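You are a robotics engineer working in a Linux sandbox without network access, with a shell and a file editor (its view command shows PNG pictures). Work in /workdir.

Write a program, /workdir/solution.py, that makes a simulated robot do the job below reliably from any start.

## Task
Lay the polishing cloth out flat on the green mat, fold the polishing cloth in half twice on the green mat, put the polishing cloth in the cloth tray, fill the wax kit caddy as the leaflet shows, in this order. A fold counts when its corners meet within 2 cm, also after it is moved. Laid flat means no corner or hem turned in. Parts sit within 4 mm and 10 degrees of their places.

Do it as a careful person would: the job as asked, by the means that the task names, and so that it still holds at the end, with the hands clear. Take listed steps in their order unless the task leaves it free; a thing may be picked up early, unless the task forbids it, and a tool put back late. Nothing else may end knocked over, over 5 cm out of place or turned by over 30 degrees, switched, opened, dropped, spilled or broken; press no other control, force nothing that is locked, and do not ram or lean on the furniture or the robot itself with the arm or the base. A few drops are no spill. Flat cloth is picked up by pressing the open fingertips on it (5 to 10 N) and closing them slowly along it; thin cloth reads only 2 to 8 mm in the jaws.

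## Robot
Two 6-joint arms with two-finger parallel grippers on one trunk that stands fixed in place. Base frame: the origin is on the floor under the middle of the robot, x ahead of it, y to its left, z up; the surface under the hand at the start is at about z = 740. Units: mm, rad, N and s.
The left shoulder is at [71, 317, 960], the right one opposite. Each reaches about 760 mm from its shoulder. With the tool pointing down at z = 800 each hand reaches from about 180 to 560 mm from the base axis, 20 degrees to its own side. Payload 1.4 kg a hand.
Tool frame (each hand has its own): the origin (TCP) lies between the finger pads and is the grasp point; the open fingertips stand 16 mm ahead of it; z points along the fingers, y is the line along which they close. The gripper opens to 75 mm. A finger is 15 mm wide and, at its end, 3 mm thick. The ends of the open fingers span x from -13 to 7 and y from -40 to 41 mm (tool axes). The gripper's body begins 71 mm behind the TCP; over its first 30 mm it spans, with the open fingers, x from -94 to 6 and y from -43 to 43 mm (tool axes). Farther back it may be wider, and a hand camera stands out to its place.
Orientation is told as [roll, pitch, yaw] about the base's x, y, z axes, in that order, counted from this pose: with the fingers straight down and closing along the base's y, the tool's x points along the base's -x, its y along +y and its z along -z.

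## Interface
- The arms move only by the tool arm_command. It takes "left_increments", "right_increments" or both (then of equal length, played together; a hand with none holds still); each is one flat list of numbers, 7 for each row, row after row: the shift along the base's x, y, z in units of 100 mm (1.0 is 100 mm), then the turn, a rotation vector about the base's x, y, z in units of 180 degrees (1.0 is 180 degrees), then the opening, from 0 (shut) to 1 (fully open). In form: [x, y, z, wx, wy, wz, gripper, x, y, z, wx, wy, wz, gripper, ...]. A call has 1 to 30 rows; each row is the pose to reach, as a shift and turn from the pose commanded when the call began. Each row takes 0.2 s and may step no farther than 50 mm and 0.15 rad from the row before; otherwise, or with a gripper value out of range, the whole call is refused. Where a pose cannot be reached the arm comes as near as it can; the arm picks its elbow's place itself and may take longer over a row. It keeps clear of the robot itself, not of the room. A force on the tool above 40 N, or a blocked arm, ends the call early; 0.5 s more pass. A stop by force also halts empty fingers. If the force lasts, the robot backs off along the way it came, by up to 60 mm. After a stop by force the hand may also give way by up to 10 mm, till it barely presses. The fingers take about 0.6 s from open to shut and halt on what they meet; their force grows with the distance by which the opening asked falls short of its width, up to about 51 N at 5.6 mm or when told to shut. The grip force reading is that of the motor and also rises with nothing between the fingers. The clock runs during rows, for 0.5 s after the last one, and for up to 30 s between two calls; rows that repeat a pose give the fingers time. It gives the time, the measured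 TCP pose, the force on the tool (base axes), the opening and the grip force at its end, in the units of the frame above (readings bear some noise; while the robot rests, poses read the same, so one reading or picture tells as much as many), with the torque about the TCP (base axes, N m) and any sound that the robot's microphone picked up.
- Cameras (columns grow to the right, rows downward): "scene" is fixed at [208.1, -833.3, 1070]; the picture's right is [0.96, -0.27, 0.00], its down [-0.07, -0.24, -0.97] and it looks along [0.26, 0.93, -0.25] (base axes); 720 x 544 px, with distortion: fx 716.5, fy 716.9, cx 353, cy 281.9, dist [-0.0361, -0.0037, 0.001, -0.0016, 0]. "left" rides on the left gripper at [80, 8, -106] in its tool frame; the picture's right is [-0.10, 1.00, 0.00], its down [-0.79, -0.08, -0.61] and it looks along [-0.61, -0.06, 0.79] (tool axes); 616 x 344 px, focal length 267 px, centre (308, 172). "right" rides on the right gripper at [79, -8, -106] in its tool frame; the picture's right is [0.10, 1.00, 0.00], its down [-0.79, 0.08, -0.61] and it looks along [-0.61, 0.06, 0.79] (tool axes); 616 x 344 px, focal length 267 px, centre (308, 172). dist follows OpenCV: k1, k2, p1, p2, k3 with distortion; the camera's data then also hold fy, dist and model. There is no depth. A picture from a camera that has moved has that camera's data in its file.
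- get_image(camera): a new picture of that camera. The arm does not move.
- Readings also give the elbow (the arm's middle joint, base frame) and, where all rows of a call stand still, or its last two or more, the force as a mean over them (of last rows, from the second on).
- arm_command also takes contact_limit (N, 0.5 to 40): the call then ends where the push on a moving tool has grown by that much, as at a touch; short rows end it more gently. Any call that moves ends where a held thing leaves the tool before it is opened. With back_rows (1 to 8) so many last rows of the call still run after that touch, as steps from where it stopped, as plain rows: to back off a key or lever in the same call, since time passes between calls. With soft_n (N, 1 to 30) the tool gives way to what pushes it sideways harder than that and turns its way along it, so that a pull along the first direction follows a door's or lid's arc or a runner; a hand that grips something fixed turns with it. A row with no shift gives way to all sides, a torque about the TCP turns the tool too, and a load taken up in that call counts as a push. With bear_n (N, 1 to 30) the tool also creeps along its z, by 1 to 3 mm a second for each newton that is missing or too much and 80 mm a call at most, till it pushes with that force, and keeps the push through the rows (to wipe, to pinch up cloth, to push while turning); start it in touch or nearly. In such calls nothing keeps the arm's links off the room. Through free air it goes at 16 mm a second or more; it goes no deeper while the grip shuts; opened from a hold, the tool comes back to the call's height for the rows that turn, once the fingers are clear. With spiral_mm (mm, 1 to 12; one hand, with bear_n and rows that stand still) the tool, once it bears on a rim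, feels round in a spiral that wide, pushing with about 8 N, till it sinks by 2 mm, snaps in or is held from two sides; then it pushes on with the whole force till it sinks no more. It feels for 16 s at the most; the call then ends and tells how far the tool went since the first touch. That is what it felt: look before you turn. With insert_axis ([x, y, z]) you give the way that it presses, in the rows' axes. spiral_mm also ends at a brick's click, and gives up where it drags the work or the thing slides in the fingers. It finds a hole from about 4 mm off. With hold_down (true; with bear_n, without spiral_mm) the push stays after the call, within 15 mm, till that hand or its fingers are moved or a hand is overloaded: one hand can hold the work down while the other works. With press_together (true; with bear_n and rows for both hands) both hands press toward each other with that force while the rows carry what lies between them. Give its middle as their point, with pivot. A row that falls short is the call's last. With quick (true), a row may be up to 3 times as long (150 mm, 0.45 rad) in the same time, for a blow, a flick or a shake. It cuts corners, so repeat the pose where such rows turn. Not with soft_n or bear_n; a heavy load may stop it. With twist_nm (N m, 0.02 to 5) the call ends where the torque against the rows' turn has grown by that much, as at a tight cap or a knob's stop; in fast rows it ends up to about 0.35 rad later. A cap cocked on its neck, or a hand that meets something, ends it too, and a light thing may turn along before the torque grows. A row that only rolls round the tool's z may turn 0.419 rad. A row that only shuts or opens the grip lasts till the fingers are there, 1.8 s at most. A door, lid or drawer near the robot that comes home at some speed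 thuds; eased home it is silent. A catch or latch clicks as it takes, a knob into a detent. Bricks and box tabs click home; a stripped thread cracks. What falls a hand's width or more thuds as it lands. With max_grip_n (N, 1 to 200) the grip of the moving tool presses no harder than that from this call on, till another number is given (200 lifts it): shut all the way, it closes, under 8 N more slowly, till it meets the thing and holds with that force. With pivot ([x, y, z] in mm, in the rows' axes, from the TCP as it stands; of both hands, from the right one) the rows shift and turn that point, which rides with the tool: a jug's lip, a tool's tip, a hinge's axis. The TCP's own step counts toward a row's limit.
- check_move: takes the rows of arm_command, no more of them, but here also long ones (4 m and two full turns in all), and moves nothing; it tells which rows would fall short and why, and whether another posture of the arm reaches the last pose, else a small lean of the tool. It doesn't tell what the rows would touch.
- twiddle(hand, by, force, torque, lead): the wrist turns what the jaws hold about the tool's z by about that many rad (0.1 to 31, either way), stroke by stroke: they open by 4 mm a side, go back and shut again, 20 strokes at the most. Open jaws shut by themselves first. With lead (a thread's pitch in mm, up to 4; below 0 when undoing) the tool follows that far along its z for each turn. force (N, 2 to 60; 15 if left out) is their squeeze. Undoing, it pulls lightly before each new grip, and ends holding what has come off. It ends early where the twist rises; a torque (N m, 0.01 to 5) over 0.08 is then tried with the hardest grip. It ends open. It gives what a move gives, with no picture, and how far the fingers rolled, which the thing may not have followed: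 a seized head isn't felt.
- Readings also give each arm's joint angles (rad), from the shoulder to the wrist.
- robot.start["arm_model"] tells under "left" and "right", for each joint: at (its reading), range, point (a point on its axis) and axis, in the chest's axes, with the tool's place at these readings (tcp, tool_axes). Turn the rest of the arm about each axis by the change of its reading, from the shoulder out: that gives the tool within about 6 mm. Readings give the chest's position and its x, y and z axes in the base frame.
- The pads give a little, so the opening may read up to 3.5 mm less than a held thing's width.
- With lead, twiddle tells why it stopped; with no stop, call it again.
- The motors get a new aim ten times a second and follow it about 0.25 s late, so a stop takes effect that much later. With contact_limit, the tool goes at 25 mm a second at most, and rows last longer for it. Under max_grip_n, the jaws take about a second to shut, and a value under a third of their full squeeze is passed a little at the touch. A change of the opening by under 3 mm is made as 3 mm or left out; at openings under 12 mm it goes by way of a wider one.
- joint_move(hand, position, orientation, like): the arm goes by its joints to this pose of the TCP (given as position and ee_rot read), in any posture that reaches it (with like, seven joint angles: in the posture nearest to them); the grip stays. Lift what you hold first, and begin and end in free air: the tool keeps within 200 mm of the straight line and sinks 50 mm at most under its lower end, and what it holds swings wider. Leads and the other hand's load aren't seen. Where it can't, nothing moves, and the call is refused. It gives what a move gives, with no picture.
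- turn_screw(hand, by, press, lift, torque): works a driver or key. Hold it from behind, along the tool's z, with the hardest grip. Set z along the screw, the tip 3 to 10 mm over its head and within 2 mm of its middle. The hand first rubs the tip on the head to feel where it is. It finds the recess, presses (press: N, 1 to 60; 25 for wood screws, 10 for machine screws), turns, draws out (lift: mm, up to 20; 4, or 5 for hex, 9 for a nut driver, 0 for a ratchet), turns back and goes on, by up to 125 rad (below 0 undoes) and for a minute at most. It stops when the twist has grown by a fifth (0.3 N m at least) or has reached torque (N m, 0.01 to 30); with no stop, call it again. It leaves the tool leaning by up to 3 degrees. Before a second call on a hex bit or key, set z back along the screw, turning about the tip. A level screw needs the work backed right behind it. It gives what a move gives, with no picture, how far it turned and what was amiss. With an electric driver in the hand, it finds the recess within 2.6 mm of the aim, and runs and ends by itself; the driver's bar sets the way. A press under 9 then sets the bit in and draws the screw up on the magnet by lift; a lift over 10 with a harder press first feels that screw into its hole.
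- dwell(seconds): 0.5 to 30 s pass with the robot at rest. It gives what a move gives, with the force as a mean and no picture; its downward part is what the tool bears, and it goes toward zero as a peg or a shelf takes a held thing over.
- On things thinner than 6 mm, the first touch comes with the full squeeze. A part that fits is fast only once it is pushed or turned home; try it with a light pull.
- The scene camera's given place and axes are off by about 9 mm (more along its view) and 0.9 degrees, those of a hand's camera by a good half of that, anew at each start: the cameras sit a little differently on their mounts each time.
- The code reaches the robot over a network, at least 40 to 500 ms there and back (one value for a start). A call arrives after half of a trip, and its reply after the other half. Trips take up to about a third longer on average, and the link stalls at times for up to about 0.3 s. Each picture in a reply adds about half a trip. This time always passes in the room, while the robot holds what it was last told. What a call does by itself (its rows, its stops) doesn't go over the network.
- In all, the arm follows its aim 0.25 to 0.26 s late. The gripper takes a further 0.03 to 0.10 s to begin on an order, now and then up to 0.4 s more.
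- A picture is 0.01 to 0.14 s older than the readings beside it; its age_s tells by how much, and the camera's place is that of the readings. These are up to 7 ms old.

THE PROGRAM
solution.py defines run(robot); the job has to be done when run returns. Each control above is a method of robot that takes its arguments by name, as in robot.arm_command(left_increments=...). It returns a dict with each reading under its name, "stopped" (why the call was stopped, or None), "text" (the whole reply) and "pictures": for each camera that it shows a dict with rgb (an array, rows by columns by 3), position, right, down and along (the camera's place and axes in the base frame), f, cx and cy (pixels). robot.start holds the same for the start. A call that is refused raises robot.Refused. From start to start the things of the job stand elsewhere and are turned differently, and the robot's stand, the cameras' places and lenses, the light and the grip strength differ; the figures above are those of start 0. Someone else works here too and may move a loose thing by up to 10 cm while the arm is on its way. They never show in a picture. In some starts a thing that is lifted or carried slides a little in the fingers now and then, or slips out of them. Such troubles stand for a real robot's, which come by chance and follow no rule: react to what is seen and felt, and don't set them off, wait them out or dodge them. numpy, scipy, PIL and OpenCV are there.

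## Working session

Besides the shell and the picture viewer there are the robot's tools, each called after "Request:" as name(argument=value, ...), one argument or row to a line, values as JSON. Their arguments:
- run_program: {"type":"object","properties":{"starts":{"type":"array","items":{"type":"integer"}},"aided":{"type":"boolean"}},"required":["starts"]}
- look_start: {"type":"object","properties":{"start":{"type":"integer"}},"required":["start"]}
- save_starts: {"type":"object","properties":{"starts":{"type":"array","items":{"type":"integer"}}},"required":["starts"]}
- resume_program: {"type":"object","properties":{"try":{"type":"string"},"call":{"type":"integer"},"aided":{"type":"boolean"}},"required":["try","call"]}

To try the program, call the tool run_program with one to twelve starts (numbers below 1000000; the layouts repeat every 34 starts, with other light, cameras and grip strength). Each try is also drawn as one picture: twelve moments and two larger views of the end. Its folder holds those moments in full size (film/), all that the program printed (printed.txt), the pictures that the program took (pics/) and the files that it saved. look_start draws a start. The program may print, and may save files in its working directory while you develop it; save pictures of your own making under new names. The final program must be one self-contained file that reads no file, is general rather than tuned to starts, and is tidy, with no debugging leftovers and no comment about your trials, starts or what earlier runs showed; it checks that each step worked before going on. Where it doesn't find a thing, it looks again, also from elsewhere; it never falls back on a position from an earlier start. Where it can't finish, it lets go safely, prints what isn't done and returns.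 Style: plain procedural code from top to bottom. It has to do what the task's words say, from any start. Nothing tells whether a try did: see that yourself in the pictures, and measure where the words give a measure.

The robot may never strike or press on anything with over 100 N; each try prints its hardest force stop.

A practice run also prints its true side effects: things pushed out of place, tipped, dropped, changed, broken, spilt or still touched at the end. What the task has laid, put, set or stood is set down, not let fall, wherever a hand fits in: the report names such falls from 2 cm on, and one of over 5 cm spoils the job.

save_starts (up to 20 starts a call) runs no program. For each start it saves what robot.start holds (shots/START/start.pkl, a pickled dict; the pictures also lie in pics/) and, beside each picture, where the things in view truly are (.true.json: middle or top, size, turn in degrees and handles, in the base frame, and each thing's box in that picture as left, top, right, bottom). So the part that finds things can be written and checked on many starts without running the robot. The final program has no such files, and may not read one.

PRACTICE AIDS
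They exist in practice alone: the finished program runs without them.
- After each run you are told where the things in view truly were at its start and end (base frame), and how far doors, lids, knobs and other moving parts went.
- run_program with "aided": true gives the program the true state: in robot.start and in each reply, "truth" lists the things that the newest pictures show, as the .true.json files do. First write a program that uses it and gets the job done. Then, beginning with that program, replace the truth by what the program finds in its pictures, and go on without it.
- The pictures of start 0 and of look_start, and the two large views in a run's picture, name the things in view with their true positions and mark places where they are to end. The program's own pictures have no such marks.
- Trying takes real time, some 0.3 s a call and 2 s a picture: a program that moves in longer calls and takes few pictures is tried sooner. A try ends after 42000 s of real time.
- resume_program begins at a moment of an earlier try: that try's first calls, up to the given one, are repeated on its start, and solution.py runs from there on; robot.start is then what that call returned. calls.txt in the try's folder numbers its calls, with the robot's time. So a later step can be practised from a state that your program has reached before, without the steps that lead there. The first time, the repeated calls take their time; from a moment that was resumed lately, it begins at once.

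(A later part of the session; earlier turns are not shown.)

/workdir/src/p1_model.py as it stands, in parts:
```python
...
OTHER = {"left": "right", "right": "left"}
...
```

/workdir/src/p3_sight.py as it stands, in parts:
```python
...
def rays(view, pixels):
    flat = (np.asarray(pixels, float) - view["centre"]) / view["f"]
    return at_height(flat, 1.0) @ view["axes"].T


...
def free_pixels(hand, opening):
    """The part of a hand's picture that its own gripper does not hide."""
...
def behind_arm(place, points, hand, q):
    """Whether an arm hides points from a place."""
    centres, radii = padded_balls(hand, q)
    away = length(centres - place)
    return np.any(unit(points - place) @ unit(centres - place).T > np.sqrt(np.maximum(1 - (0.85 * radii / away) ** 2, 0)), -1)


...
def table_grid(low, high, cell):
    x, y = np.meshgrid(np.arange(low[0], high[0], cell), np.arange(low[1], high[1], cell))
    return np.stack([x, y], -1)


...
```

```bash
cd /workdir; sed -n 1,40p dev/v12.py; grep -n "SURVEY" runs/021_start5/log.txt | cut -c1-60; grep -n "SURVEY" runs/021_start17/log.txt | cut -c1-60; ls runs/021_start5 runs/021_start5/film
```

```text
# python3 v12.py RUN s:first,... n cell : n surveys from index first on
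from load import *
run=sys.argv[1]; n=int(sys.argv[3]); cell=float(sys.argv[4]); ims=[]
for spec in sys.argv[2].split(','):
    s,lo=spec.split(':'); lo=int(lo); p=f'{run}_start{s}'; V=load(p); conv=mat_offset(p); row=[]
    for k,nums in list(enumerate(state['surveys']))[lo:lo+n]:
        vs=[V[i-1] for i in nums]; im,pix=ortho(vs,cell,(195,225))
        for n_,tag,t in state.get('truths',[]):
            if n_==nums[-1]:
                for j,c in enumerate(conv(t['own_corners'])): cv2.circle(im,tp(pix(c)),3,[(255,0,255),(0,255,255),(255,255,255),(0,0,255)][j],-1)
        row.append(label(im,f'{s}.{k}'))
    ims+=row+[im*0]*(n-len(row))
show(ims,int(sys.argv[5]) if len(sys.argv)>5 else n)
44:  39.6    98 SURVEY 0 left 2 [-0.2  0.2] [(96, 34, 133, 1
69:  88.2   468 SURVEY 1 right 2 [ -82.3 -103.9] [(12, -120,
98: 139.5   841 SURVEY 2 right 2 [ -82.8 -103.9] [(-204, -76
135: 183.0  1131 SURVEY 3 left 3 [-94.9 -19.4] [(-109, 19, 9
155: 208.4  1300 SURVEY 4 right 2 [-90.7 -61.2] [(-61, -71, 
183: 237.9  1565 SURVEY 5 left 1 [-111.2   71.8] [(-120, 64,
225: 276.8  1846 SURVEY 6 left 3 [-0.2  0.3] [(151, -182, 93
266: 309.6  1986 SURVEY 7 left 3 [-0.1  0.2] [(144, -171, 95
305: 338.5  2100 SURVEY 8 left 3 [ 0. -0.] [(157, -171, 93, 
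346: 370.1  2216 SURVEY 9 left 3 [-0.1  0. ] [(145, -163, 93
402: 429.3  2622 SURVEY 10 left 3 [-0.1  0.1] [(149, -210, 9
441: 464.1  2795 SURVEY 11 left 3 [-0.1  0.1] [(149, -192, 9
455: 471.2  2818 SURVEY 12 left 3 [ 0. -0.] [(147, -194, 94,
42:  45.6   107 SURVEY 0 right 2 [ 0.9 -0. ] [(1, -121, 135,
64:  84.4   485 SURVEY 1 left 2 [-81.   85.3] [(-30, 82, 53,
92: 127.7   805 SURVEY 2 left 2 [-80.9  85.6] [(-97, 105, 64
121: 186.5  1196 SURVEY 3 left 2 [-81.   85.3] [(-119, 123, 
156: 241.4  1523 SURVEY 4 right 2 [-103.8   -0.9] [(-88, 52,
172: 272.7  1732 SURVEY 5 right 1 [-103.4  -42.8] [(-84, -77
203: 310.8  2087 SURVEY 6 left 2 [-110.4   87.3] [(-109, 76,
245: 361.4  2474 SURVEY 7 right 3 [0.3 0.5] [(145, -168, 107
286: 401.6  2667 SURVEY 8 right 3 [0.1 0.1] [(138, -174, 102
328: 447.1  2870 SURVEY 9 right 3 [ 0.2 -0. ] [(127, -183, 9
365: 491.6  3023 SURVEY 10 right 3 [-0.   0.1] [(124, -185, 
424: 572.0  3427 SURVEY 11 right 3 [-0. -0.] [(171, -175, 10
465: 613.1  3564 SURVEY 12 right 3 [0. 0.] [(171, -174, 105,
runs/021_start5:
calls.txt
film
film.png
log.txt
pics
printed.txt
solution.py
views.pkl

runs/021_start5/film:
00_0s.png
01_29s.png
02_62s.png
03_82s.png
04_109s.png
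05_139s.png
06_187s.png
07_232s.png
08_277s.png
09_342s.png
10_410s.png
11_472s.png
```

```bash
cd /workdir/dev; python3 v12.py 021 5:6,17:7,8:7,1:6 5 1.3
```

```text
Traceback (most recent call last):
  File "/workdir/dev/v12.py", line 7, in <module>
    vs=[V[i-1] for i in nums]; im,pix=ortho(vs,cell,(195,225))
                                      ~~~~~^^^^^^^^^^^^^^^^^^^
  File "/workdir/dev/load.py", line 27, in ortho
    ok=sees(v,P); im[ok]=sample(v['rgb'],np.clip(project(v,P),-9,9999))[ok]
  File "/workdir/solution.py", line 684, in sees
    inside = np.all((pixels > 2) & (pixels < np.array(view["free"].shape[::-1]) - 3), -1)
                                                      ~~~~^^^^^^^^
KeyError: 'free'
```

View /workdir/view/m.png

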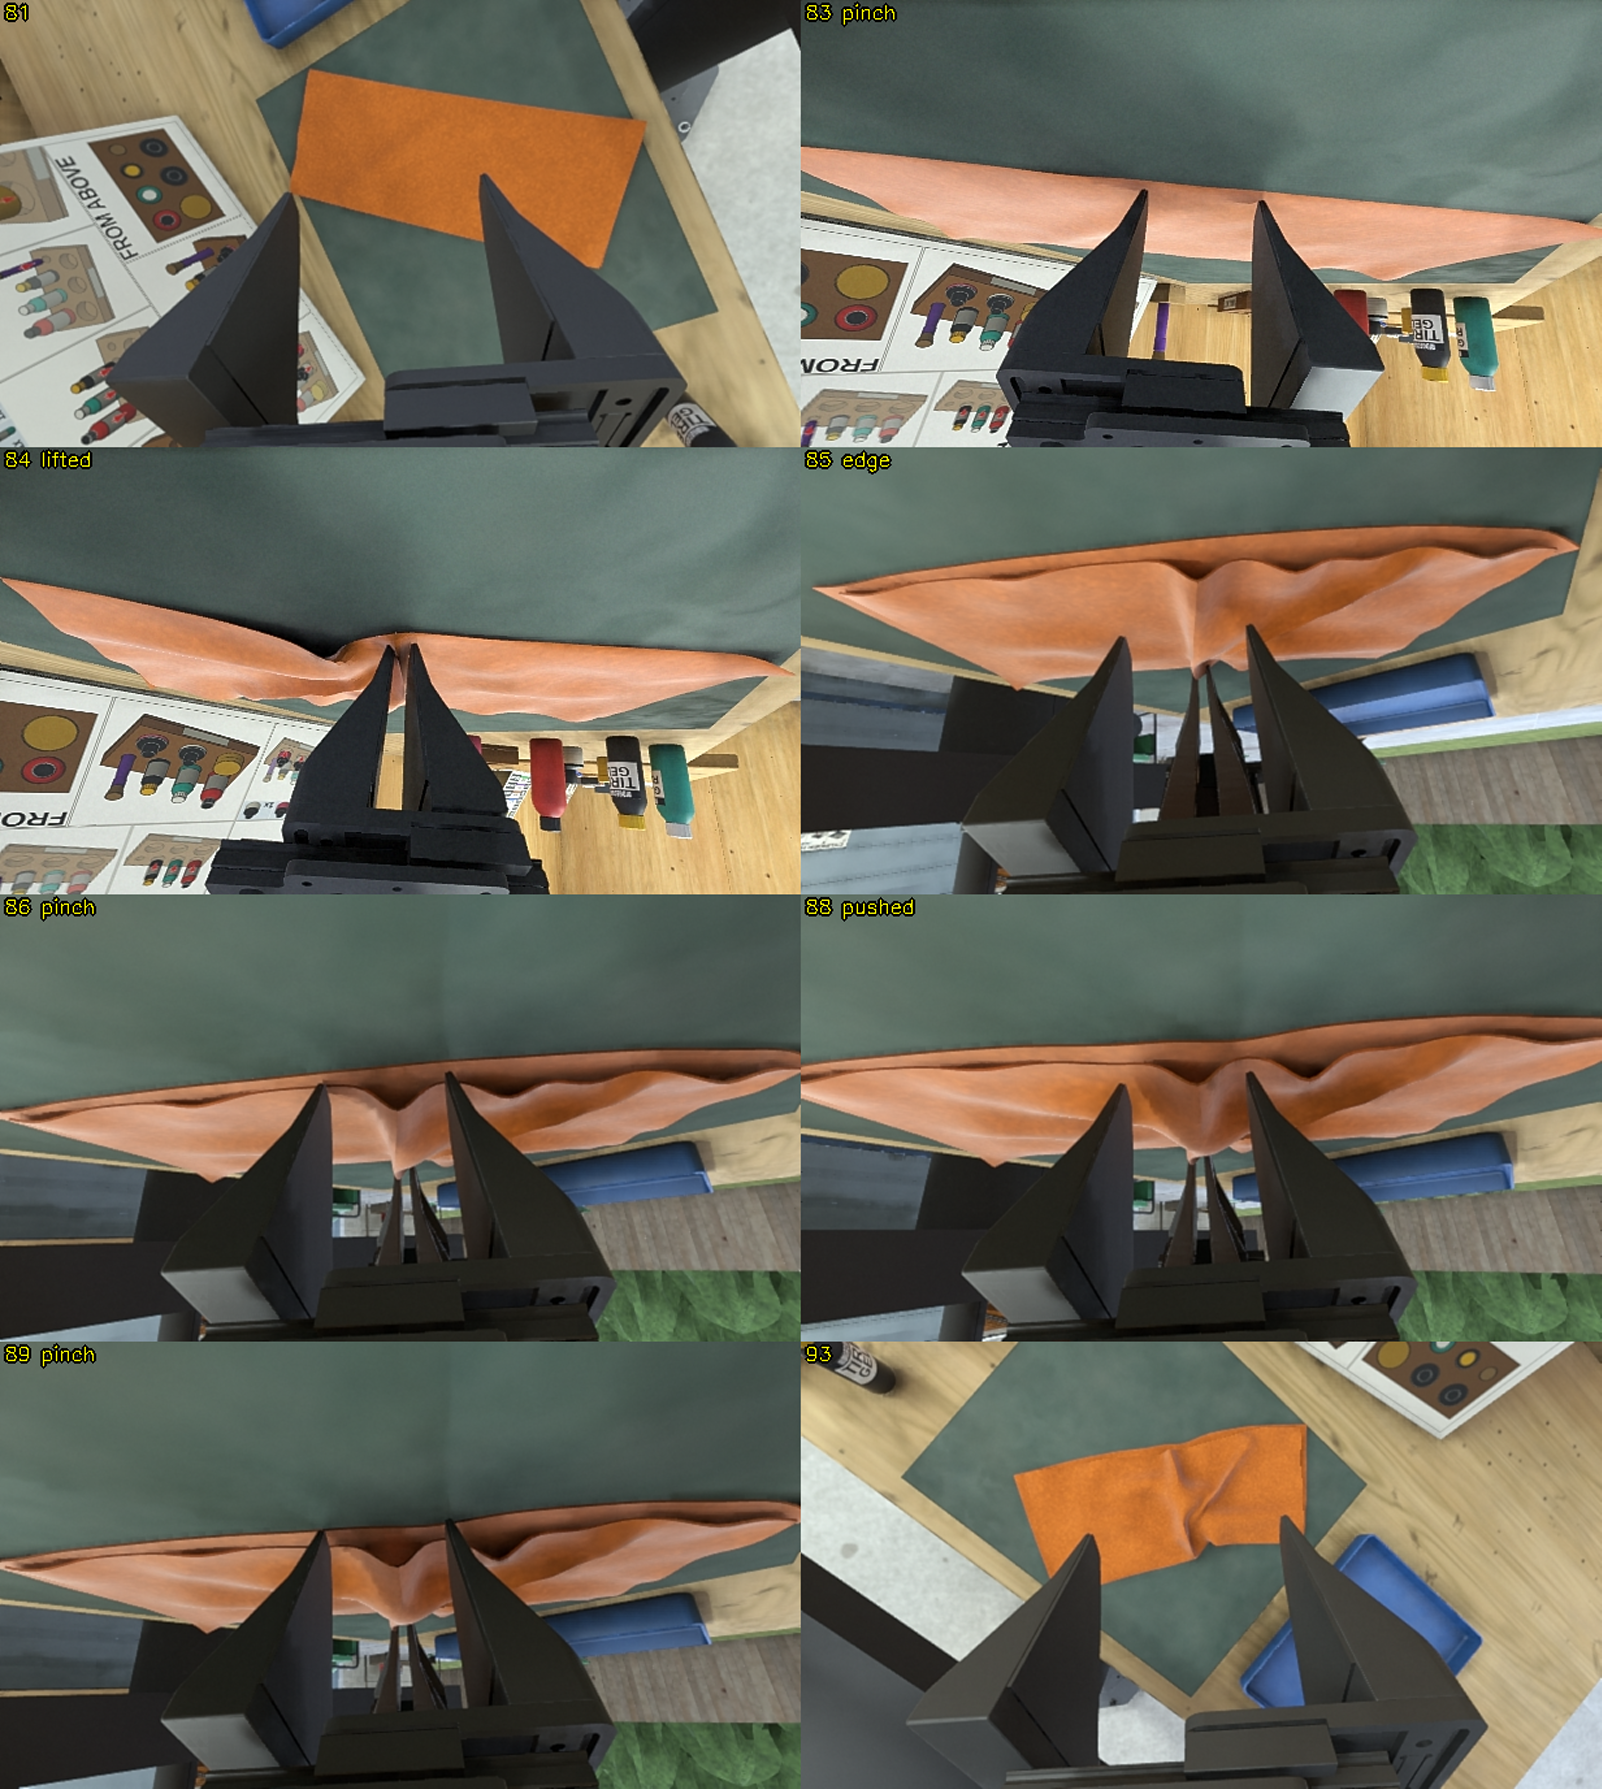

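```bash
cd /workdir; cat dev/load.py src/x_dev.py; sed -n 1,140p src/p3_sight.py
```

```text
import sys,os,pickle,glob,time; sys.path.insert(0,'/workdir'); os.chdir('/tmp')
import solution as S
from solution import *
np.set_printoptions(precision=1,suppress=True,linewidth=200)
def load(path):
    d=pickle.load(open(path if path.startswith('/') else '/workdir/runs/'+path+'/views.pkl','rb'))
    state.clear(); state.update(d); state['pictures']=d['views']; state['t0']=time.time()
    for v in d['views']: v['soft']=cv2.GaussianBlur(v['rgb'].astype(np.float32),(0,0),0.8)+4
    return d['views']
def show(ims,cols,name='m',scale=1):
    ims=[np.ascontiguousarray(i if i.ndim==3 else np.dstack([i]*3)).astype(np.uint8) for i in ims]
    H=max(i.shape[0] for i in ims); W=max(i.shape[1] for i in ims)
    ims=[np.pad(i,((0,H-i.shape[0]),(0,W-i.shape[1]),(0,0))) for i in ims]
    ims+=[ims[0]*0]*(-len(ims)%cols)
    im=np.vstack([np.hstack(ims[k:k+cols]) for k in range(0,len(ims),cols)])
    if scale!=1: im=cv2.resize(im,None,fx=scale,fy=scale,interpolation=cv2.INTER_AREA if scale<1 else cv2.INTER_CUBIC)
    cv2.imwrite(f'/workdir/view/{name}.png',im[:,:,::-1])
def label(im,text):
    im=np.ascontiguousarray(im.astype(np.uint8)); cv2.putText(im,str(text),(3,14),0,0.5,(0,0,0),3); cv2.putText(im,str(text),(3,14),0,0.5,(255,255,0),1); return im
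def ortho(vs,cell=1.0,half=(230,280),z=MAT_Z+2):
    vs=vs if isinstance(vs,list) else [vs]
    m=errors_of('mat')
    x,y=np.meshgrid(np.arange(half[0],-half[0],-cell),np.arange(half[1],-half[1],-cell),indexing='ij')
    P=at_height(np.stack([x+m[0],y+m[1]],-1),z)
    im=np.zeros(x.shape+(3,),np.uint8)
    for v in vs[::-1]:
        ok=sees(v,P); im[ok]=sample(v['rgb'],np.clip(project(v,P),-9,9999))[ok]
    def pix(xy): 
        xy=np.asarray(xy)[...,:2]; return np.stack([(half[1]-(xy[...,1]-m[1]))/cell,(half[0]-(xy[...,0]-m[0]))/cell],-1).round().astype(np.int32)
    return im,pix
def tp(p): return tuple(int(a) for a in p)
def mat_offset(run):
    import json,re
    s=int(run.split('start')[1].split('/')[0])%34
    T={0:(440,100),1:(490,-200),2:(340,150),3:(440,150),4:(390,-100),5:(390,100),6:(340,0),7:(440,150),8:(490,-100),9:(440,0),10:(440,50),11:(390,100),12:(440,-150),13:(390,150),14:(490,-100),15:(340,100),16:(340,100),17:(440,0),18:(390,0),19:(440,100),20:(490,-100),21:(490,-100),22:(440,250),23:(390,0),24:(440,150),25:(440,150),26:(440,-50),27:(490,0),28:(440,-150),29:(490,-100),30:(490,-100),31:(390,0),32:(390,-100),33:(390,-100)}
    c=np.array(T[s],float)
    return lambda xy: from_local('mat',np.asarray(xy,float)[...,:2]-c)
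def dump(name="views"):
    keep = [{k: v for k, v in view.items() if k not in ("soft",)} for view in state["pictures"]]
    pickle.dump({"views": keep, **{k: v for k, v in state.items() if k not in ("robot", "pictures", "reading")}, "reading": {k: v for k, v in state["reading"].items() if k != "pictures"}}, open(name + ".pkl", "wb"))


def truth(name, cam="scene"):
    r = state["robot"].get_image(camera=cam)
    for t in r.get("truth", []):
        if t["name"] == name:
            return t


SHAPES = {"polish bottle": [(21, 115)], "glass rinse bottle": [(19, 110)], "tire gel bottle": [(17, 100)], "detailing brush": [(13, 129), (35, 30)],
          "car wax tin": [(28, 46)], "buffing pad": [(23, 55)], "waxing pad": [(23, 55)]}


def layout():
    if "layout" in state:
        return state["layout"]
    things = {t["name"]: t for t in state["robot"].start["truth"]}
    return min(LAYOUTS, key=lambda s: sum(length(np.array(things[k]["centre"][:2]) - v) for k, v in LAYOUTS[s].items() if k in things))


def from_true(xy):
    return from_local("mat", np.asarray(xy, float)[..., :2] - LAYOUTS[layout()]["cloth tray"] - (0, 355))


def true_room():
    x, y, yaw = errors_of("mat")
    for name, shape in SHAPES.items():
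        state["parts"][name] = {"xy": from_true(LAYOUTS[layout()][name]), "foot": 740.0, "shape": shape}
    state["fixtures"]["tray"] = (at_height(from_local("mat", (0, -355)), 754), turn(2, yaw), np.array([128, 113, 14.0]))
    state["fixtures"]["leaflet"] = (np.array([x + 228 + 65 + 40, y - 30, 872 - 20]), turn(1, 0.46), np.array([45, 260, 150.0]))


def cloth_truth(tag="", cams=("scene", "right", "left")):
    t = None
    for cam in cams:
        t = t or truth("polishing cloth", cam)
    if t is None:
        return None
    c = np.array(t["own_corners"])
    log("TRUTH", tag, np.c_[c[:, :2] - LAYOUTS[layout()]["cloth tray"] - (0, 355), c[:, 2] - 743].astype(int).tolist(), "open", t["lies_open"], "top", t["top_z"] - 743, "sides", length(c - np.roll(c, -1, 0)).round(), "diag", length(c[:2] - c[2:]).round())
    state.setdefault("truths", []).append((len(state["pictures"]), tag, t))
    return t


# ---------------------------------------------------------------- cameras and calibration

def project(view, points):
    local = (points - view["place"]) @ view["axes"]
    return local[..., :2] / np.maximum(local[..., 2:], 1e-3) * view["f"] + view["centre"]


def rays(view, pixels):
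    flat = (np.asarray(pixels, float) - view["centre"]) / view["f"]
    return at_height(flat, 1.0) @ view["axes"].T


def on_plane(view, pixels, z):
    ray = rays(view, pixels)
    return view["place"] + ray * ((z - view["place"][2]) / np.minimum(ray[..., 2], -1e-3))[..., None]


def sample(image, pixels):
    """Colours or values of a picture at any array of pixels."""
    flat = np.asarray(pixels, np.float32).reshape(-1, 2)
    padded = np.resize(flat, (-(-len(flat) // 1000), 1000, 2))
    values = cv2.remap(image, padded, None, cv2.INTER_LINEAR, borderMode=cv2.BORDER_REPLICATE)
    return values.reshape((-1,) + image.shape[2:])[:len(flat)].reshape(pixels.shape[:-1] + image.shape[2:])


def free_pixels(hand, opening):
    """The part of a hand's picture that its own gripper does not hide."""
    f, centre, size = state["lens"][hand]
    place, axes = camera_pose(hand, np.zeros(3), np.eye(3))
    view = {"place": place, "axes": axes, "f": f, "centre": centre}
    points = hand_points(opening)
    points = points[points[:, 0] < 10]
    mask = np.ones(size[::-1], np.uint8)
    finger = points[:, 2] > -70
    for part in (finger & (np.arange(len(points)) // 2 % 2 == 0), finger & (np.arange(len(points)) // 2 % 2 == 1), ~finger):
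        cv2.fillConvexPoly(mask, cv2.convexHull(project(view, points[part]).round().astype(np.int32)), 0)
    rail = project(view, np.array([[8, -60, -62], [8, 60, -62], [8, 60, -100], [8, -60, -100.0]]))
    cv2.fillConvexPoly(mask, rail.round().astype(np.int32), 0)
    return cv2.erode(mask, np.ones((7, 7), np.uint8))


def sees(view, points):
    """Whether points fall on the free part of a picture."""
    pixels = project(view, points)
    inside = np.all((pixels > 2) & (pixels < np.array(view["free"].shape[::-1]) - 3), -1)
    return inside & (sample(view["free"], np.clip(pixels, -9, 9999)) > 0)


def behind_arm(place, points, hand, q):
    """Whether an arm hides points from a place."""
    centres, radii = padded_balls(hand, q)
    away = length(centres - place)
    return np.any(unit(points - place) @ unit(centres - place).T > np.sqrt(np.maximum(1 - (0.85 * radii / away) ** 2, 0)), -1)


def look(hand):
    """A new picture with the best known pose of its camera."""
    picture = state["robot"].get_image(camera=hand)["pictures"][hand]
    place, turned = state["mount"][hand]
    axes = given_axes(picture) @ turned.T
    q = solve_chain(hand, picture["position"] - axes @ place, axes)
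    view = {"hand": hand, "rgb": picture["rgb"], "q": read_angles(hand) if np.isnan(q).any() else q,
            "sense": read_sense(hand), "opening": jaw_width(hand), "other": read_angles(OTHER[hand]), "f": picture["f"],
            "centre": np.array([picture["cx"], picture["cy"]])}
    place_view(view)
    state["pictures"].append(view)  #DEV
    view["number"] = len(state["pictures"])  #DEV
    for old in state["pictures"][-24:-20]:  #DEV
        old.pop("soft", 0), old.pop("free", 0)  #DEV
    log("  picture", view["number"], hand)  #DEV
    return view


def place_view(view):
    view["place"], view["axes"] = camera_pose(view["hand"], *true_pose(view["hand"], view["q"], view["sense"]))
    view["free"] = free_pixels(view["hand"], view["opening"])
    pixels = table_grid((0, 0), view["free"].shape[::-1], 1)
    view["free"][behind_arm(view["place"], view["place"] + rays(view, pixels), OTHER[view["hand"]], view["other"])] = 0
    view["soft"] = cv2.GaussianBlur(view["rgb"].astype(np.float32), (0, 0), 0.8) + 4


def camera_slopes(view, target):
    """How the camera shifts and turns, relative to the target, with each number of the estimate."""
    hand = view["hand"]
    places, axes, _, tool = chain(hand, view["q"] + joint_error(hand, view["q"]))
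    torque = gravity_torque(hand, view["q"])
    joints = np.vstack([np.cross(axes, view["place"] - places).T, axes.T])
    own = np.zeros((6, 30))
    own[:, OFFSET], own[:, SAG], own[:, PLAY] = joints, joints * torque, joints * np.tanh(torque / 0.05)
    own[:3, SHIFT], own[:3, CAMERA_SHIFT], own[3:, CAMERA_TURN] = np.eye(3), tool, tool
    own[:, LEAN] = np.vstack([np.cross(np.eye(3), view["place"] - SHOULDER[hand]).T, np.eye(3)])
    slopes = np.zeros((6, len(state["estimate"])))
    slopes[:, SLOTS[hand]] = own
    swing = np.cross(UP, view["place"] - at_height(errors_of(target), 0))
    slopes[:, SLOTS[target]] = -np.array([[1, 0, 0, 0, 0, 0], [0, 1, 0, 0, 0, 0], [*swing, *UP]]).T
    return slopes


def learn(slopes, miss, noise):
    """Kalman update of the estimate."""
    gain = state["doubt"] @ slopes.T @ np.linalg.inv(slopes @ state["doubt"] @ slopes.T + noise)
    state["estimate"] = state["estimate"] + gain @ miss
    state["doubt"] = state["doubt"] - gain @ slopes @ state["doubt"]


def register(view, target, misfit, gates):
    """Fit a picture's camera to the edges of the mat or the caddy, and learn from the correction.

    misfit(view) gives each edge point's distance, in pixels, from the target's nearest edge.
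    """
    slopes = camera_slopes(view, target)
    jitter = np.diag(np.r_[np.full(3, 0.7), np.full(3, 0.15 * DEG)] ** 2)
    root = np.linalg.cholesky(slopes @ state["doubt"] @ slopes.T + jitter)

    def moved(numbers):
        change = root @ numbers
        return dict(view, place=view["place"] + change[:3], axes=spun(change[3:]) @ view["axes"])

    numbers = np.zeros(6)
    for gate in gates:
        near = np.abs(misfit(moved(numbers))) < gate
        if near.sum() < 40:
            return False
        weight = min(1.0, np.sqrt(60 / near.sum())) / max(0.4, gate / 8)

        def residuals(numbers):
            miss = np.clip(misfit(moved(numbers))[near], -2 * gate, 2 * gate)
            return np.r_[weight * miss / np.sqrt(1 + (3 * miss / gate) ** 2) ** 0.5, numbers]

        fit = least_squares(residuals, numbers, method="lm", max_nfev=80)
        numbers = fit.x
    log("   ", target, "points", near.sum(), "of", len(near), "rms %.2f" % np.std(misfit(moved(numbers))[near]), "surprise %.1f" % length(numbers), "shift", (root @ numbers)[:3], "turn", (root @ numbers)[3:] / DEG)  #DEV
    if length(numbers) > 9:
        return False
    seen = fit.jac[:-6] @ np.linalg.inv(root)
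    basis, triangle = np.linalg.qr(seen)
    before = errors_of(target).copy()
    learn(triangle @ slopes, triangle @ root @ numbers - basis.T @ fit.fun[:-6], triangle @ jitter @ triangle.T + np.eye(6))
    fitted, after = moved(numbers), errors_of(target)
    swing = turn(2, after[2] - before[2])
```

```bash
cd /workdir/dev; python3 - <<'E'
import re
s=open('load.py').read()
s=s.replace("    return d['views']\ndef show","""    for v in d['views']:
        if 'free' not in v:
            v['free']=free_pixels(v['hand'],v['opening'])
            if 'other' in v:
                px=table_grid((0,0),v['free'].shape[::-1],1)
                v['free'][behind_arm(v['place'],v['place']+rays(v,px),OTHER[v['hand']],v['other'])]=0
    return d['views']
def show""",1)
open('load.py','w').write(s)
E
python3 v12.py 021 5:6,17:7,8:7,1:6 5 1.3 && echo ok
```

```text
ok
```

View /workdir/view/m.png

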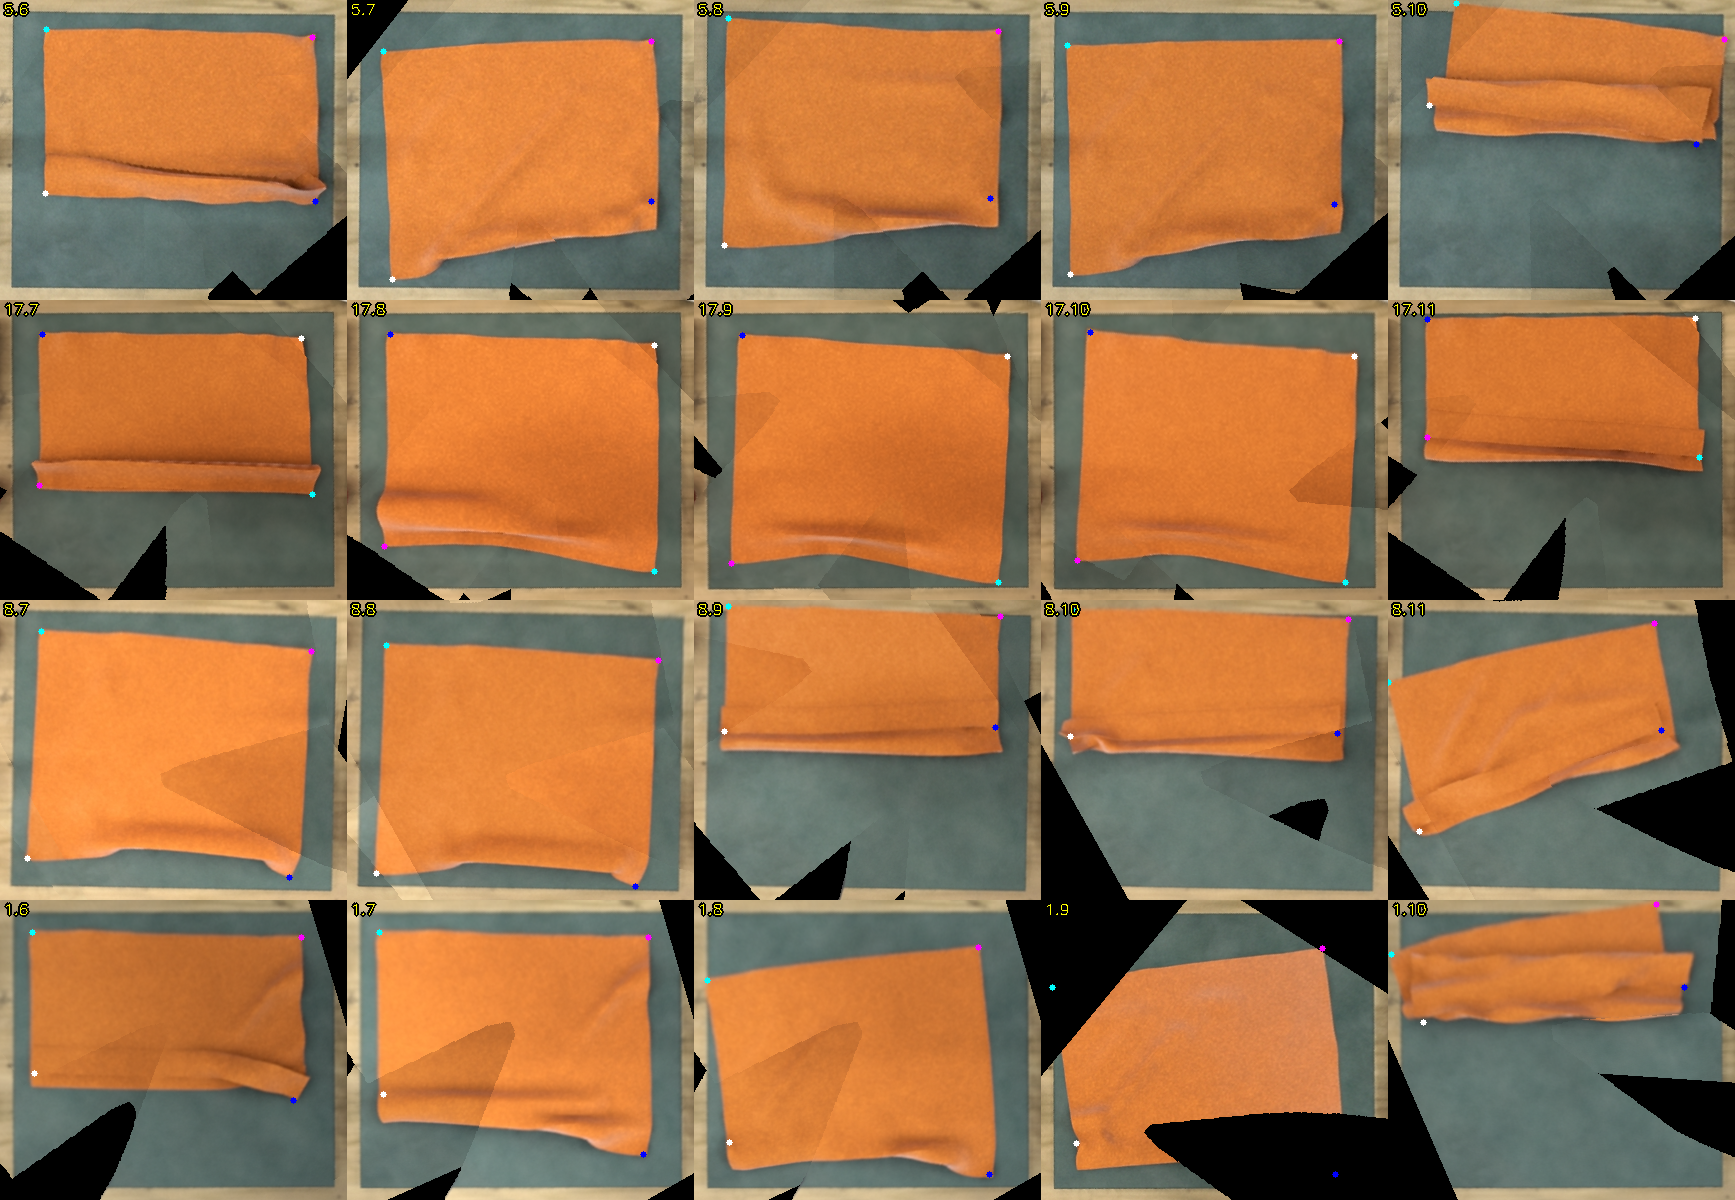

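```bash
cd /workdir; which gcc cc g++ clang tcc rustc; python3 -c "import numba" 2>&1 | tail -1; for s in 0 11 26; do echo "== $s"; awk '/ACT fold2|ACT cross/{f=1} f' runs/020_start$s/log.txt | grep -E "ACT|PINCHED|TRUTH|EDGE|DONE|TROUBLE" | cut -c1-200 | head -14; done; sed -n '/^def fold_crosswise/,/^def /p' dev/old/before_021/p6_fold.py; cat dev/mkresume.py
```

```text
ModuleNotFoundError: No module named 'numba'
== 0
 505.0  3090 ACT fold2 left 1.2305714843175168 23 [('l', 0, -127, 32), ('r', 0, 52, 36)]
 529.4  3216 PINCHED [('right', 6.8, 0, 52, 36)]
 529.4  3223 TRUTH crease [[-103, 124, 1], [175, -97, 9], [168, -94, 7], [-93, 115, 4]] open 0.49 top 22.0 sides [355.   8. 334.  14.] diag [348. 342.]
 536.0  3262 EDGE left -1.0
 547.9  3361 TRUTH pushed [[-101, 123, 1], [175, -96, 9], [168, -93, 7], [-91, 114, 4]] open 0.47 top 27.0 sides [352.   8. 332.  14.] diag [345. 339.]
 565.0  3467 PINCHED [('left', 0.0, 0, -127, 32)]
 565.0  3472 TRUTH rim [[-100, 122, 1], [175, -96, 9], [167, -93, 7], [-90, 113, 5]] open 0.48 top 28.0 sides [351.   9. 329.  14.] diag [343. 338.]
 570.0  3495 DONE False
 579.4  3522 TRUTH survey [[-100, 122, 1], [175, -96, 9], [168, -93, 6], [-90, 114, 5]] open 0.48 top 27.0 sides [351.   8. 331.  13.] diag [344. 338.]
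== 11
 371.3  2116 ACT fold2 left 0.5778868868228313 30 [('l', 0, -50, 0), ('r', 0, 39, 40)]
 396.8  2353 PINCHED [('right', 1.7, 0, 39, 40)]
 396.8  2358 TRUTH crease [[-72, 158, 1], [166, -110, 1], [165, -111, 7], [-66, 151, 3]] open 0.51 top 17.0 sides [358.   6. 349.   9.] diag [359. 349.]
 401.8  2383 EDGE left 3.0
 428.4  2568 PINCHED [('left', 2.6, 0, -50, 0)]
 428.4  2573 TRUTH rim [[-56, 150, 1], [163, -100, 1], [162, -98, 6], [-27, 138, 1]] open 0.47 top 27.0 sides [332.   5. 302.  31.] diag [330. 305.]
 428.4  2574 ACT lay2 1.1955131211907675 [-40. -50.] -160.7256982303762
 440.5  2652 TRUTH hanging [[107, 80, 28], [189, 112, 45], [206, 133, 62], [108, 116, 68]] open 0.14 top 209.0 sides [ 90.  32. 100.  54.] diag [117.  84.]
 445.1  2690 TRUTH held [[69, 70, 1], [88, 76, 1], [80, 90, 3], [-7, 80, 3]] open 0.27 top 34.0 sides [20. 16. 88. 77.] diag [23. 95.]
 452.4  2754 DONE True
 462.6  2781 TRUTH survey [[69, 70, 1], [88, 76, 1], [78, 90, 2], [-7, 80, 3]] open 0.28 top 37.0 sides [20. 17. 86. 77.] diag [22. 95.]
 471.0  2800 EDGE right 2.5
 471.0  2800 ACT stow 32
 483.2  2882 PINCHED [('right', 2.3, 0, -65, 0)]
== 26
 425.4  2424 ACT fold2 left 1.5746162210165295 26 [('l', 7, -120, 32), ('r', 0, 51, 40)]
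 471.6  2727 PINCHED [('right', 5.7, 0, 51, 40)]
 471.6  2736 TRUTH crease [[176, -57, 3], [-85, 159, 5], [-93, 166, 1], [180, -58, 1]] open 0.48 top 19.0 sides [339.  11. 353.   5.] diag [349. 343.]
 478.9  2805 EDGE left 0.5
 497.1  2988 TRUTH pushed [[176, -57, 3], [-85, 157, 5], [-93, 164, 1], [180, -58, 1]] open 0.48 top 22.0 sides [338.  11. 352.   5.] diag [348. 341.]
 520.2  3163 PINCHED [('left', 2.4, 7, -120, 32)]
 520.2  3171 TRUTH rim [[173, -42, 2], [-67, 155, 4], [-93, 164, 1], [178, -55, 1]] open 0.48 top 32.0 sides [311.  28. 348.  14.] diag [336. 323.]
 520.2  3173 ACT lay2 1.14786728166559 [-0. 90.] 25.997868043835453
 531.0  3263 TRUTH hanging [[-237, 51, 37], [-243, 37, 36], [-221, -62, -25], [-128, -65, 1]] open 0.12 top 209.0 sides [ 15. 118.  97. 163.] diag [130. 158.]
 540.9  3329 TRUTH held [[-160, 93, 3], [-163, 88, 5], [-182, -14, 1], [-102, -108, 13]] open 0.31 top 46.0 sides [  6. 104. 124. 209.] diag [109. 205.]
 553.1  3406 DONE True
 564.1  3435 TRUTH survey [[-160, 93, 4], [-164, 87, 6], [-186, -14, 0], [-101, -110, 11]] open 0.32 top 41.0 sides [  7. 104. 129. 212.] diag [110. 207.]
 564.1  3435 DONE False
 568.9  3448 TRUTH end [[-160, 93, 4], [-164, 87, 6], [-186, -14, 0], [-101, -110, 11]] open 0.32 top 41.0 sides [  7. 104. 129. 212.] diag [110. 207.]
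def fold_crosswise(outline, way):
    """Pinch both ends of the strip's short middle line, hang it, and lay it down sideways."""
    middle, inward = frame_of(outline, way)
    middle = (border(outline, middle - 40 * inward, across(inward)) + border(outline, middle - 40 * inward, -across(inward))) / 2
    hem, crease = border(outline, middle, -inward), border(outline, middle, inward)
    pair = crosswise_pair(hem, crease)
    if pair is None:
        return False
    plans, outer = pair["plans"], pair["outer"]
    log("ACT fold2", outer, pair["cost"], int(arms_gap("left", plans["left"]["q"], plans["right"]["q"])), [(hand[0], int(plan["change"] / DEG), int(plan["yaw"] / DEG), int(plan["tilt"] / DEG)) for hand, plan in plans.items()])  #DEV
    park(outer)
    held = pinch({OTHER[outer]: plans[OTHER[outer]]}, 4.0, 2.5)
    cloth_truth("crease")  #DEV
    if held:
        hover(outer, plans[outer])
        plan = plans[outer] = shifted(plans[outer], edge_shift(outer, hem, inward) * inward)
        if state["mode"] == "back":
            press({outer: plan}, BRUSH_PUSH, 2.5)
            slide_pressing({outer: state["back"] * inward}, BRUSH_PUSH)
            slide(outer, goal_pose(outer)[0] + 16 * UP, step=8.0)
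            look(outer)["tag"] = "pushed"  #DEV
            cloth_truth("pushed")  #DEV
        held = pinch({outer: plan}, 8.0, 2.5, 22.0 if state["mode"] == "force" else PINCH_PUSH)
        cloth_truth("rim")  #DEV
    if held:
        ends, axes, way = second_lay({hand: dict(plan, place=goal_pose(hand)[0]) for hand, plan in plans.items()}, inward)
        state["fold way"] = way
        held = lift_and_lay(laying_stops(ends, axes, way, LONG / 2 - 22, 90, ((9, 28), (0, 8))), axes)
    let_go(opening=24.0)
    return held


def stow(outline):
# writes src/x_resume.py: the calibration of a recorded try, for resume experiments
import sys,pickle,numpy as np,base64,zlib
d=pickle.load(open('/workdir/runs/%s/views.pkl'%sys.argv[1],'rb')); n=int(sys.argv[2])
v=d['views'][n-1]
keep={k:d[k] for k in ('estimate','doubt','mount','lens','parts','fixtures')}
keep['doubt']=keep['doubt']
keep['aim0']={v['hand']:v['q']+0.004*np.arctanh(np.clip(v['sense'],-1+1e-15,1-1e-15))}
keep['layout']=int(sys.argv[1].split('start')[1])%34
open('/workdir/src/x_resume.py','w').write('RESUME = %r\n'%base64.b64encode(zlib.compress(pickle.dumps(keep))).decode()+'''

def resume(robot):
    import base64, zlib
    kept = pickle.loads(zlib.decompress(base64.b64decode(RESUME)))
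    state.clear()
    state.update(robot=robot, aim={}, goal={}, sense={}, grip={}, holding={}, pictures=[], t0=time.time(), floor=870, misses=0, **kept)
    state["reading"] = robot.dwell(seconds=0.5)
    for hand in HANDS:
        q = read_angles(hand)
        park_q = np.array([(1 if hand == "left" else -1) * 0.75, -0.15, 1.65, 1.35, 0.0, 0.0])
        aim = kept["aim0"].get(hand, park_q + FRICTION_LAG * np.sign(park_q - q))
        state["aim"][hand], state["goal"][hand], state["sense"][hand], state["grip"][hand] = aim, q, np.zeros(6), jaw_width(hand)
        log("resume", hand, (aim - q) / DEG)
''')which: no gcc in (/usr/local/sbin:/usr/local/bin:/usr/sbin:/usr/bin:/sbin:/bin)
which: no cc in (/usr/local/sbin:/usr/local/bin:/usr/sbin:/usr/bin:/sbin:/bin)
which: no g++ in (/usr/local/sbin:/usr/local/bin:/usr/sbin:/usr/bin:/sbin:/bin)
which: no clang in (/usr/local/sbin:/usr/local/bin:/usr/sbin:/usr/bin:/sbin:/bin)
which: no tcc in (/usr/local/sbin:/usr/local/bin:/usr/sbin:/usr/bin:/sbin:/bin)
which: no rustc in (/usr/local/sbin:/usr/local/bin:/usr/sbin:/usr/bin:/sbin:/bin)
```

```bash
cd /workdir; for s in 1 5 8 9 17 22 26; do echo "== $s $(grep -o 'PARAMS \[[0-9, ]*' runs/021_start$s/log.txt)"; awk '/DONE chain True/{exit} {print}' runs/021_start$s/log.txt | grep -E "TRUTH h|picture" | tail -7 | cut -c1-150 | tr '\n' ';' | sed 's/  */ /g'; echo; awk '/DONE chain True/{f=1} f' runs/021_start$s/log.txt | grep -m1 SURVEY | cut -c1-30; done; cat dev/v10.py
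```

```text
== 1 PARAMS [33, 23, 0, 1, 
 283.8 1733 picture 28 left; 293.9 1819 TRUTH hanging [[219, -157, 55], [189, 188, 64], [210, 181, 270], [184, -165, 264]] open 0.14 top 299.0 sides [346. 207. 347. 212.] diag [; 299.8 1866 TRUTH held [[147, -166, 1], [155, 183, 1], [-32, 183, 17], [-52, -164, 14]] open 0.68 top 35.0 sides [349. 188. 348. 199.] diag [393. 404; 299.8 1872 picture 29 left; 299.8 1878 picture 30 right; 304.3 1903 picture 31 left; 304.3 1907 picture 32 right;
 317.4  1946 SURVEY 6 right 2 
== 5 PARAMS [20, 8, 0, 0, 
 244.1 1605 picture 29 left; 257.2 1732 TRUTH hanging [[196, -169, 38], [219, 171, 44], [198, 163, 261], [203, -184, 254]] open 0.12 top 295.0 sides [341. 218. 347. 217.] diag [; 262.3 1783 TRUTH held [[149, -179, 10], [156, 167, 1], [-49, 165, 0], [-52, -187, 3]] open 0.73 top 29.0 sides [346. 205. 352. 201.] diag [397. 411.; 262.3 1785 picture 30 left; 262.3 1788 picture 31 right; 264.4 1804 picture 32 left; 264.4 1806 picture 33 right;
 276.8  1846 SURVEY 6 left 3 [
== 8 PARAMS [33, 23, 0, 1, 
 299.0 1921 picture 28 left; 315.0 2067 TRUTH hanging [[141, -194, 1], [128, 151, 1], [104, 152, 193], [126, -176, 182]] open 0.16 top 231.0 sides [345. 193. 329. 183.] diag [39; 322.0 2130 TRUTH held [[133, -177, 1], [155, 174, 3], [-32, 185, 16], [-37, -156, 2]] open 0.64 top 33.0 sides [352. 188. 341. 171.] diag [398. 382.; 322.0 2137 picture 29 left; 322.0 2145 picture 30 right; 326.2 2169 picture 31 left; 326.2 2174 picture 32 right;
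 342.7  2220 SURVEY 6 right 3 
== 9 PARAMS [20, 8, 25, 0, 
 269.3 1830 picture 29 left; 283.3 1969 TRUTH hanging [[206, 161, 259], [207, -184, 267], [233, -188, 51], [215, 141, 42]] open 0.13 top 296.0 sides [345. 218. 330. 218.] diag [; 289.6 2029 TRUTH held [[-105, 158, 1], [-82, -168, 1], [160, -180, 4], [134, 174, 5]] open 0.83 top 31.0 sides [327. 242. 355. 240.] diag [430. 405.; 289.6 2036 picture 30 left; 289.6 2042 picture 31 right; 297.4 2118 picture 32 left; 297.4 2122 picture 33 right;
 312.3  2169 SURVEY 6 right 3 
== 17 PARAMS [33, 23, 0, 1, 
 320.9 2164 picture 30 left; 335.7 2328 TRUTH hanging [[189, 170, 238], [201, -180, 255], [224, -171, 43], [176, 158, 25]] open 0.12 top 289.0 sides [351. 213. 333. 214.] diag [; 341.4 2386 TRUTH held [[-40, 175, 4], [-41, -181, 4], [145, -167, 9], [152, 170, 6]] open 0.71 top 21.0 sides [356. 187. 337. 192.] diag [389. 401.]; 341.4 2391 picture 31 left; 341.4 2398 picture 32 right; 345.0 2424 picture 33 left; 345.0 2430 picture 34 right;
 361.4  2474 SURVEY 7 right 3 
== 22 PARAMS [20, 8, 25, 0, 
 276.8 1745 picture 32 right; 286.0 1822 TRUTH hanging [[183, 148, 253], [179, -161, 237], [201, -229, 74], [219, 114, 35]] open 0.15 top 304.0 sides [309. 178. 346. 224.] diag [; 291.8 1874 TRUTH held [[-98, 154, 6], [-126, -172, 1], [113, -222, -2], [137, 132, 7]] open 0.78 top 33.0 sides [327. 244. 355. 236.] diag [431. 402; 291.8 1876 picture 33 left; 291.8 1878 picture 34 right; 298.7 1920 picture 35 left; 298.7 1922 picture 36 right;
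 311.6  1960 SURVEY 7 left 3 [
== 26 PARAMS [33, 23, 25, 1, 
 402.7 2533 picture 39 left; 416.7 2673 TRUTH hanging [[184, -144, 38], [202, 191, 61], [185, 184, 262], [204, -164, 251]] open 0.12 top 290.0 sides [336. 202. 349. 215.] diag [; 423.0 2728 TRUTH held [[138, -139, 1], [90, 202, 3], [-100, 178, 15], [-95, -154, 1]] open 0.75 top 32.0 sides [344. 192. 332. 233.] diag [397. 401.; 423.0 2733 picture 40 left; 423.0 2738 picture 41 right; 435.5 2839 picture 42 left; 435.5 2844 picture 43 right;
 450.1  2895 SURVEY 10 right 3
# python3 v10.py RUN start:lo-hi[,..] cols scale : tagged fingertip crops in a range of picture numbers
from load import *
run=sys.argv[1]; ims=[]
for spec in sys.argv[2].split(','):
    s,r=spec.split(':'); lo,hi=map(int,r.split('-'))
    V=load(f'{run}_start{s}')
    for hand in HANDS:
        for v in V:
            if lo<=v['number']<=hi and v.get('tag') and v['hand']==hand:
                ims.append(label(v['rgb'][20:290,148:468].copy(),f"{s}/{v['number']} {hand[0]} {v['tag']}"))
show(ims,int(sys.argv[3]),'m',float(sys.argv[4]))
```

```bash
cd /workdir/dev; python3 v10.py 021 1:29-32,5:30-33,8:29-32,17:31-34 4 1.1
```

```text
(no output)
```

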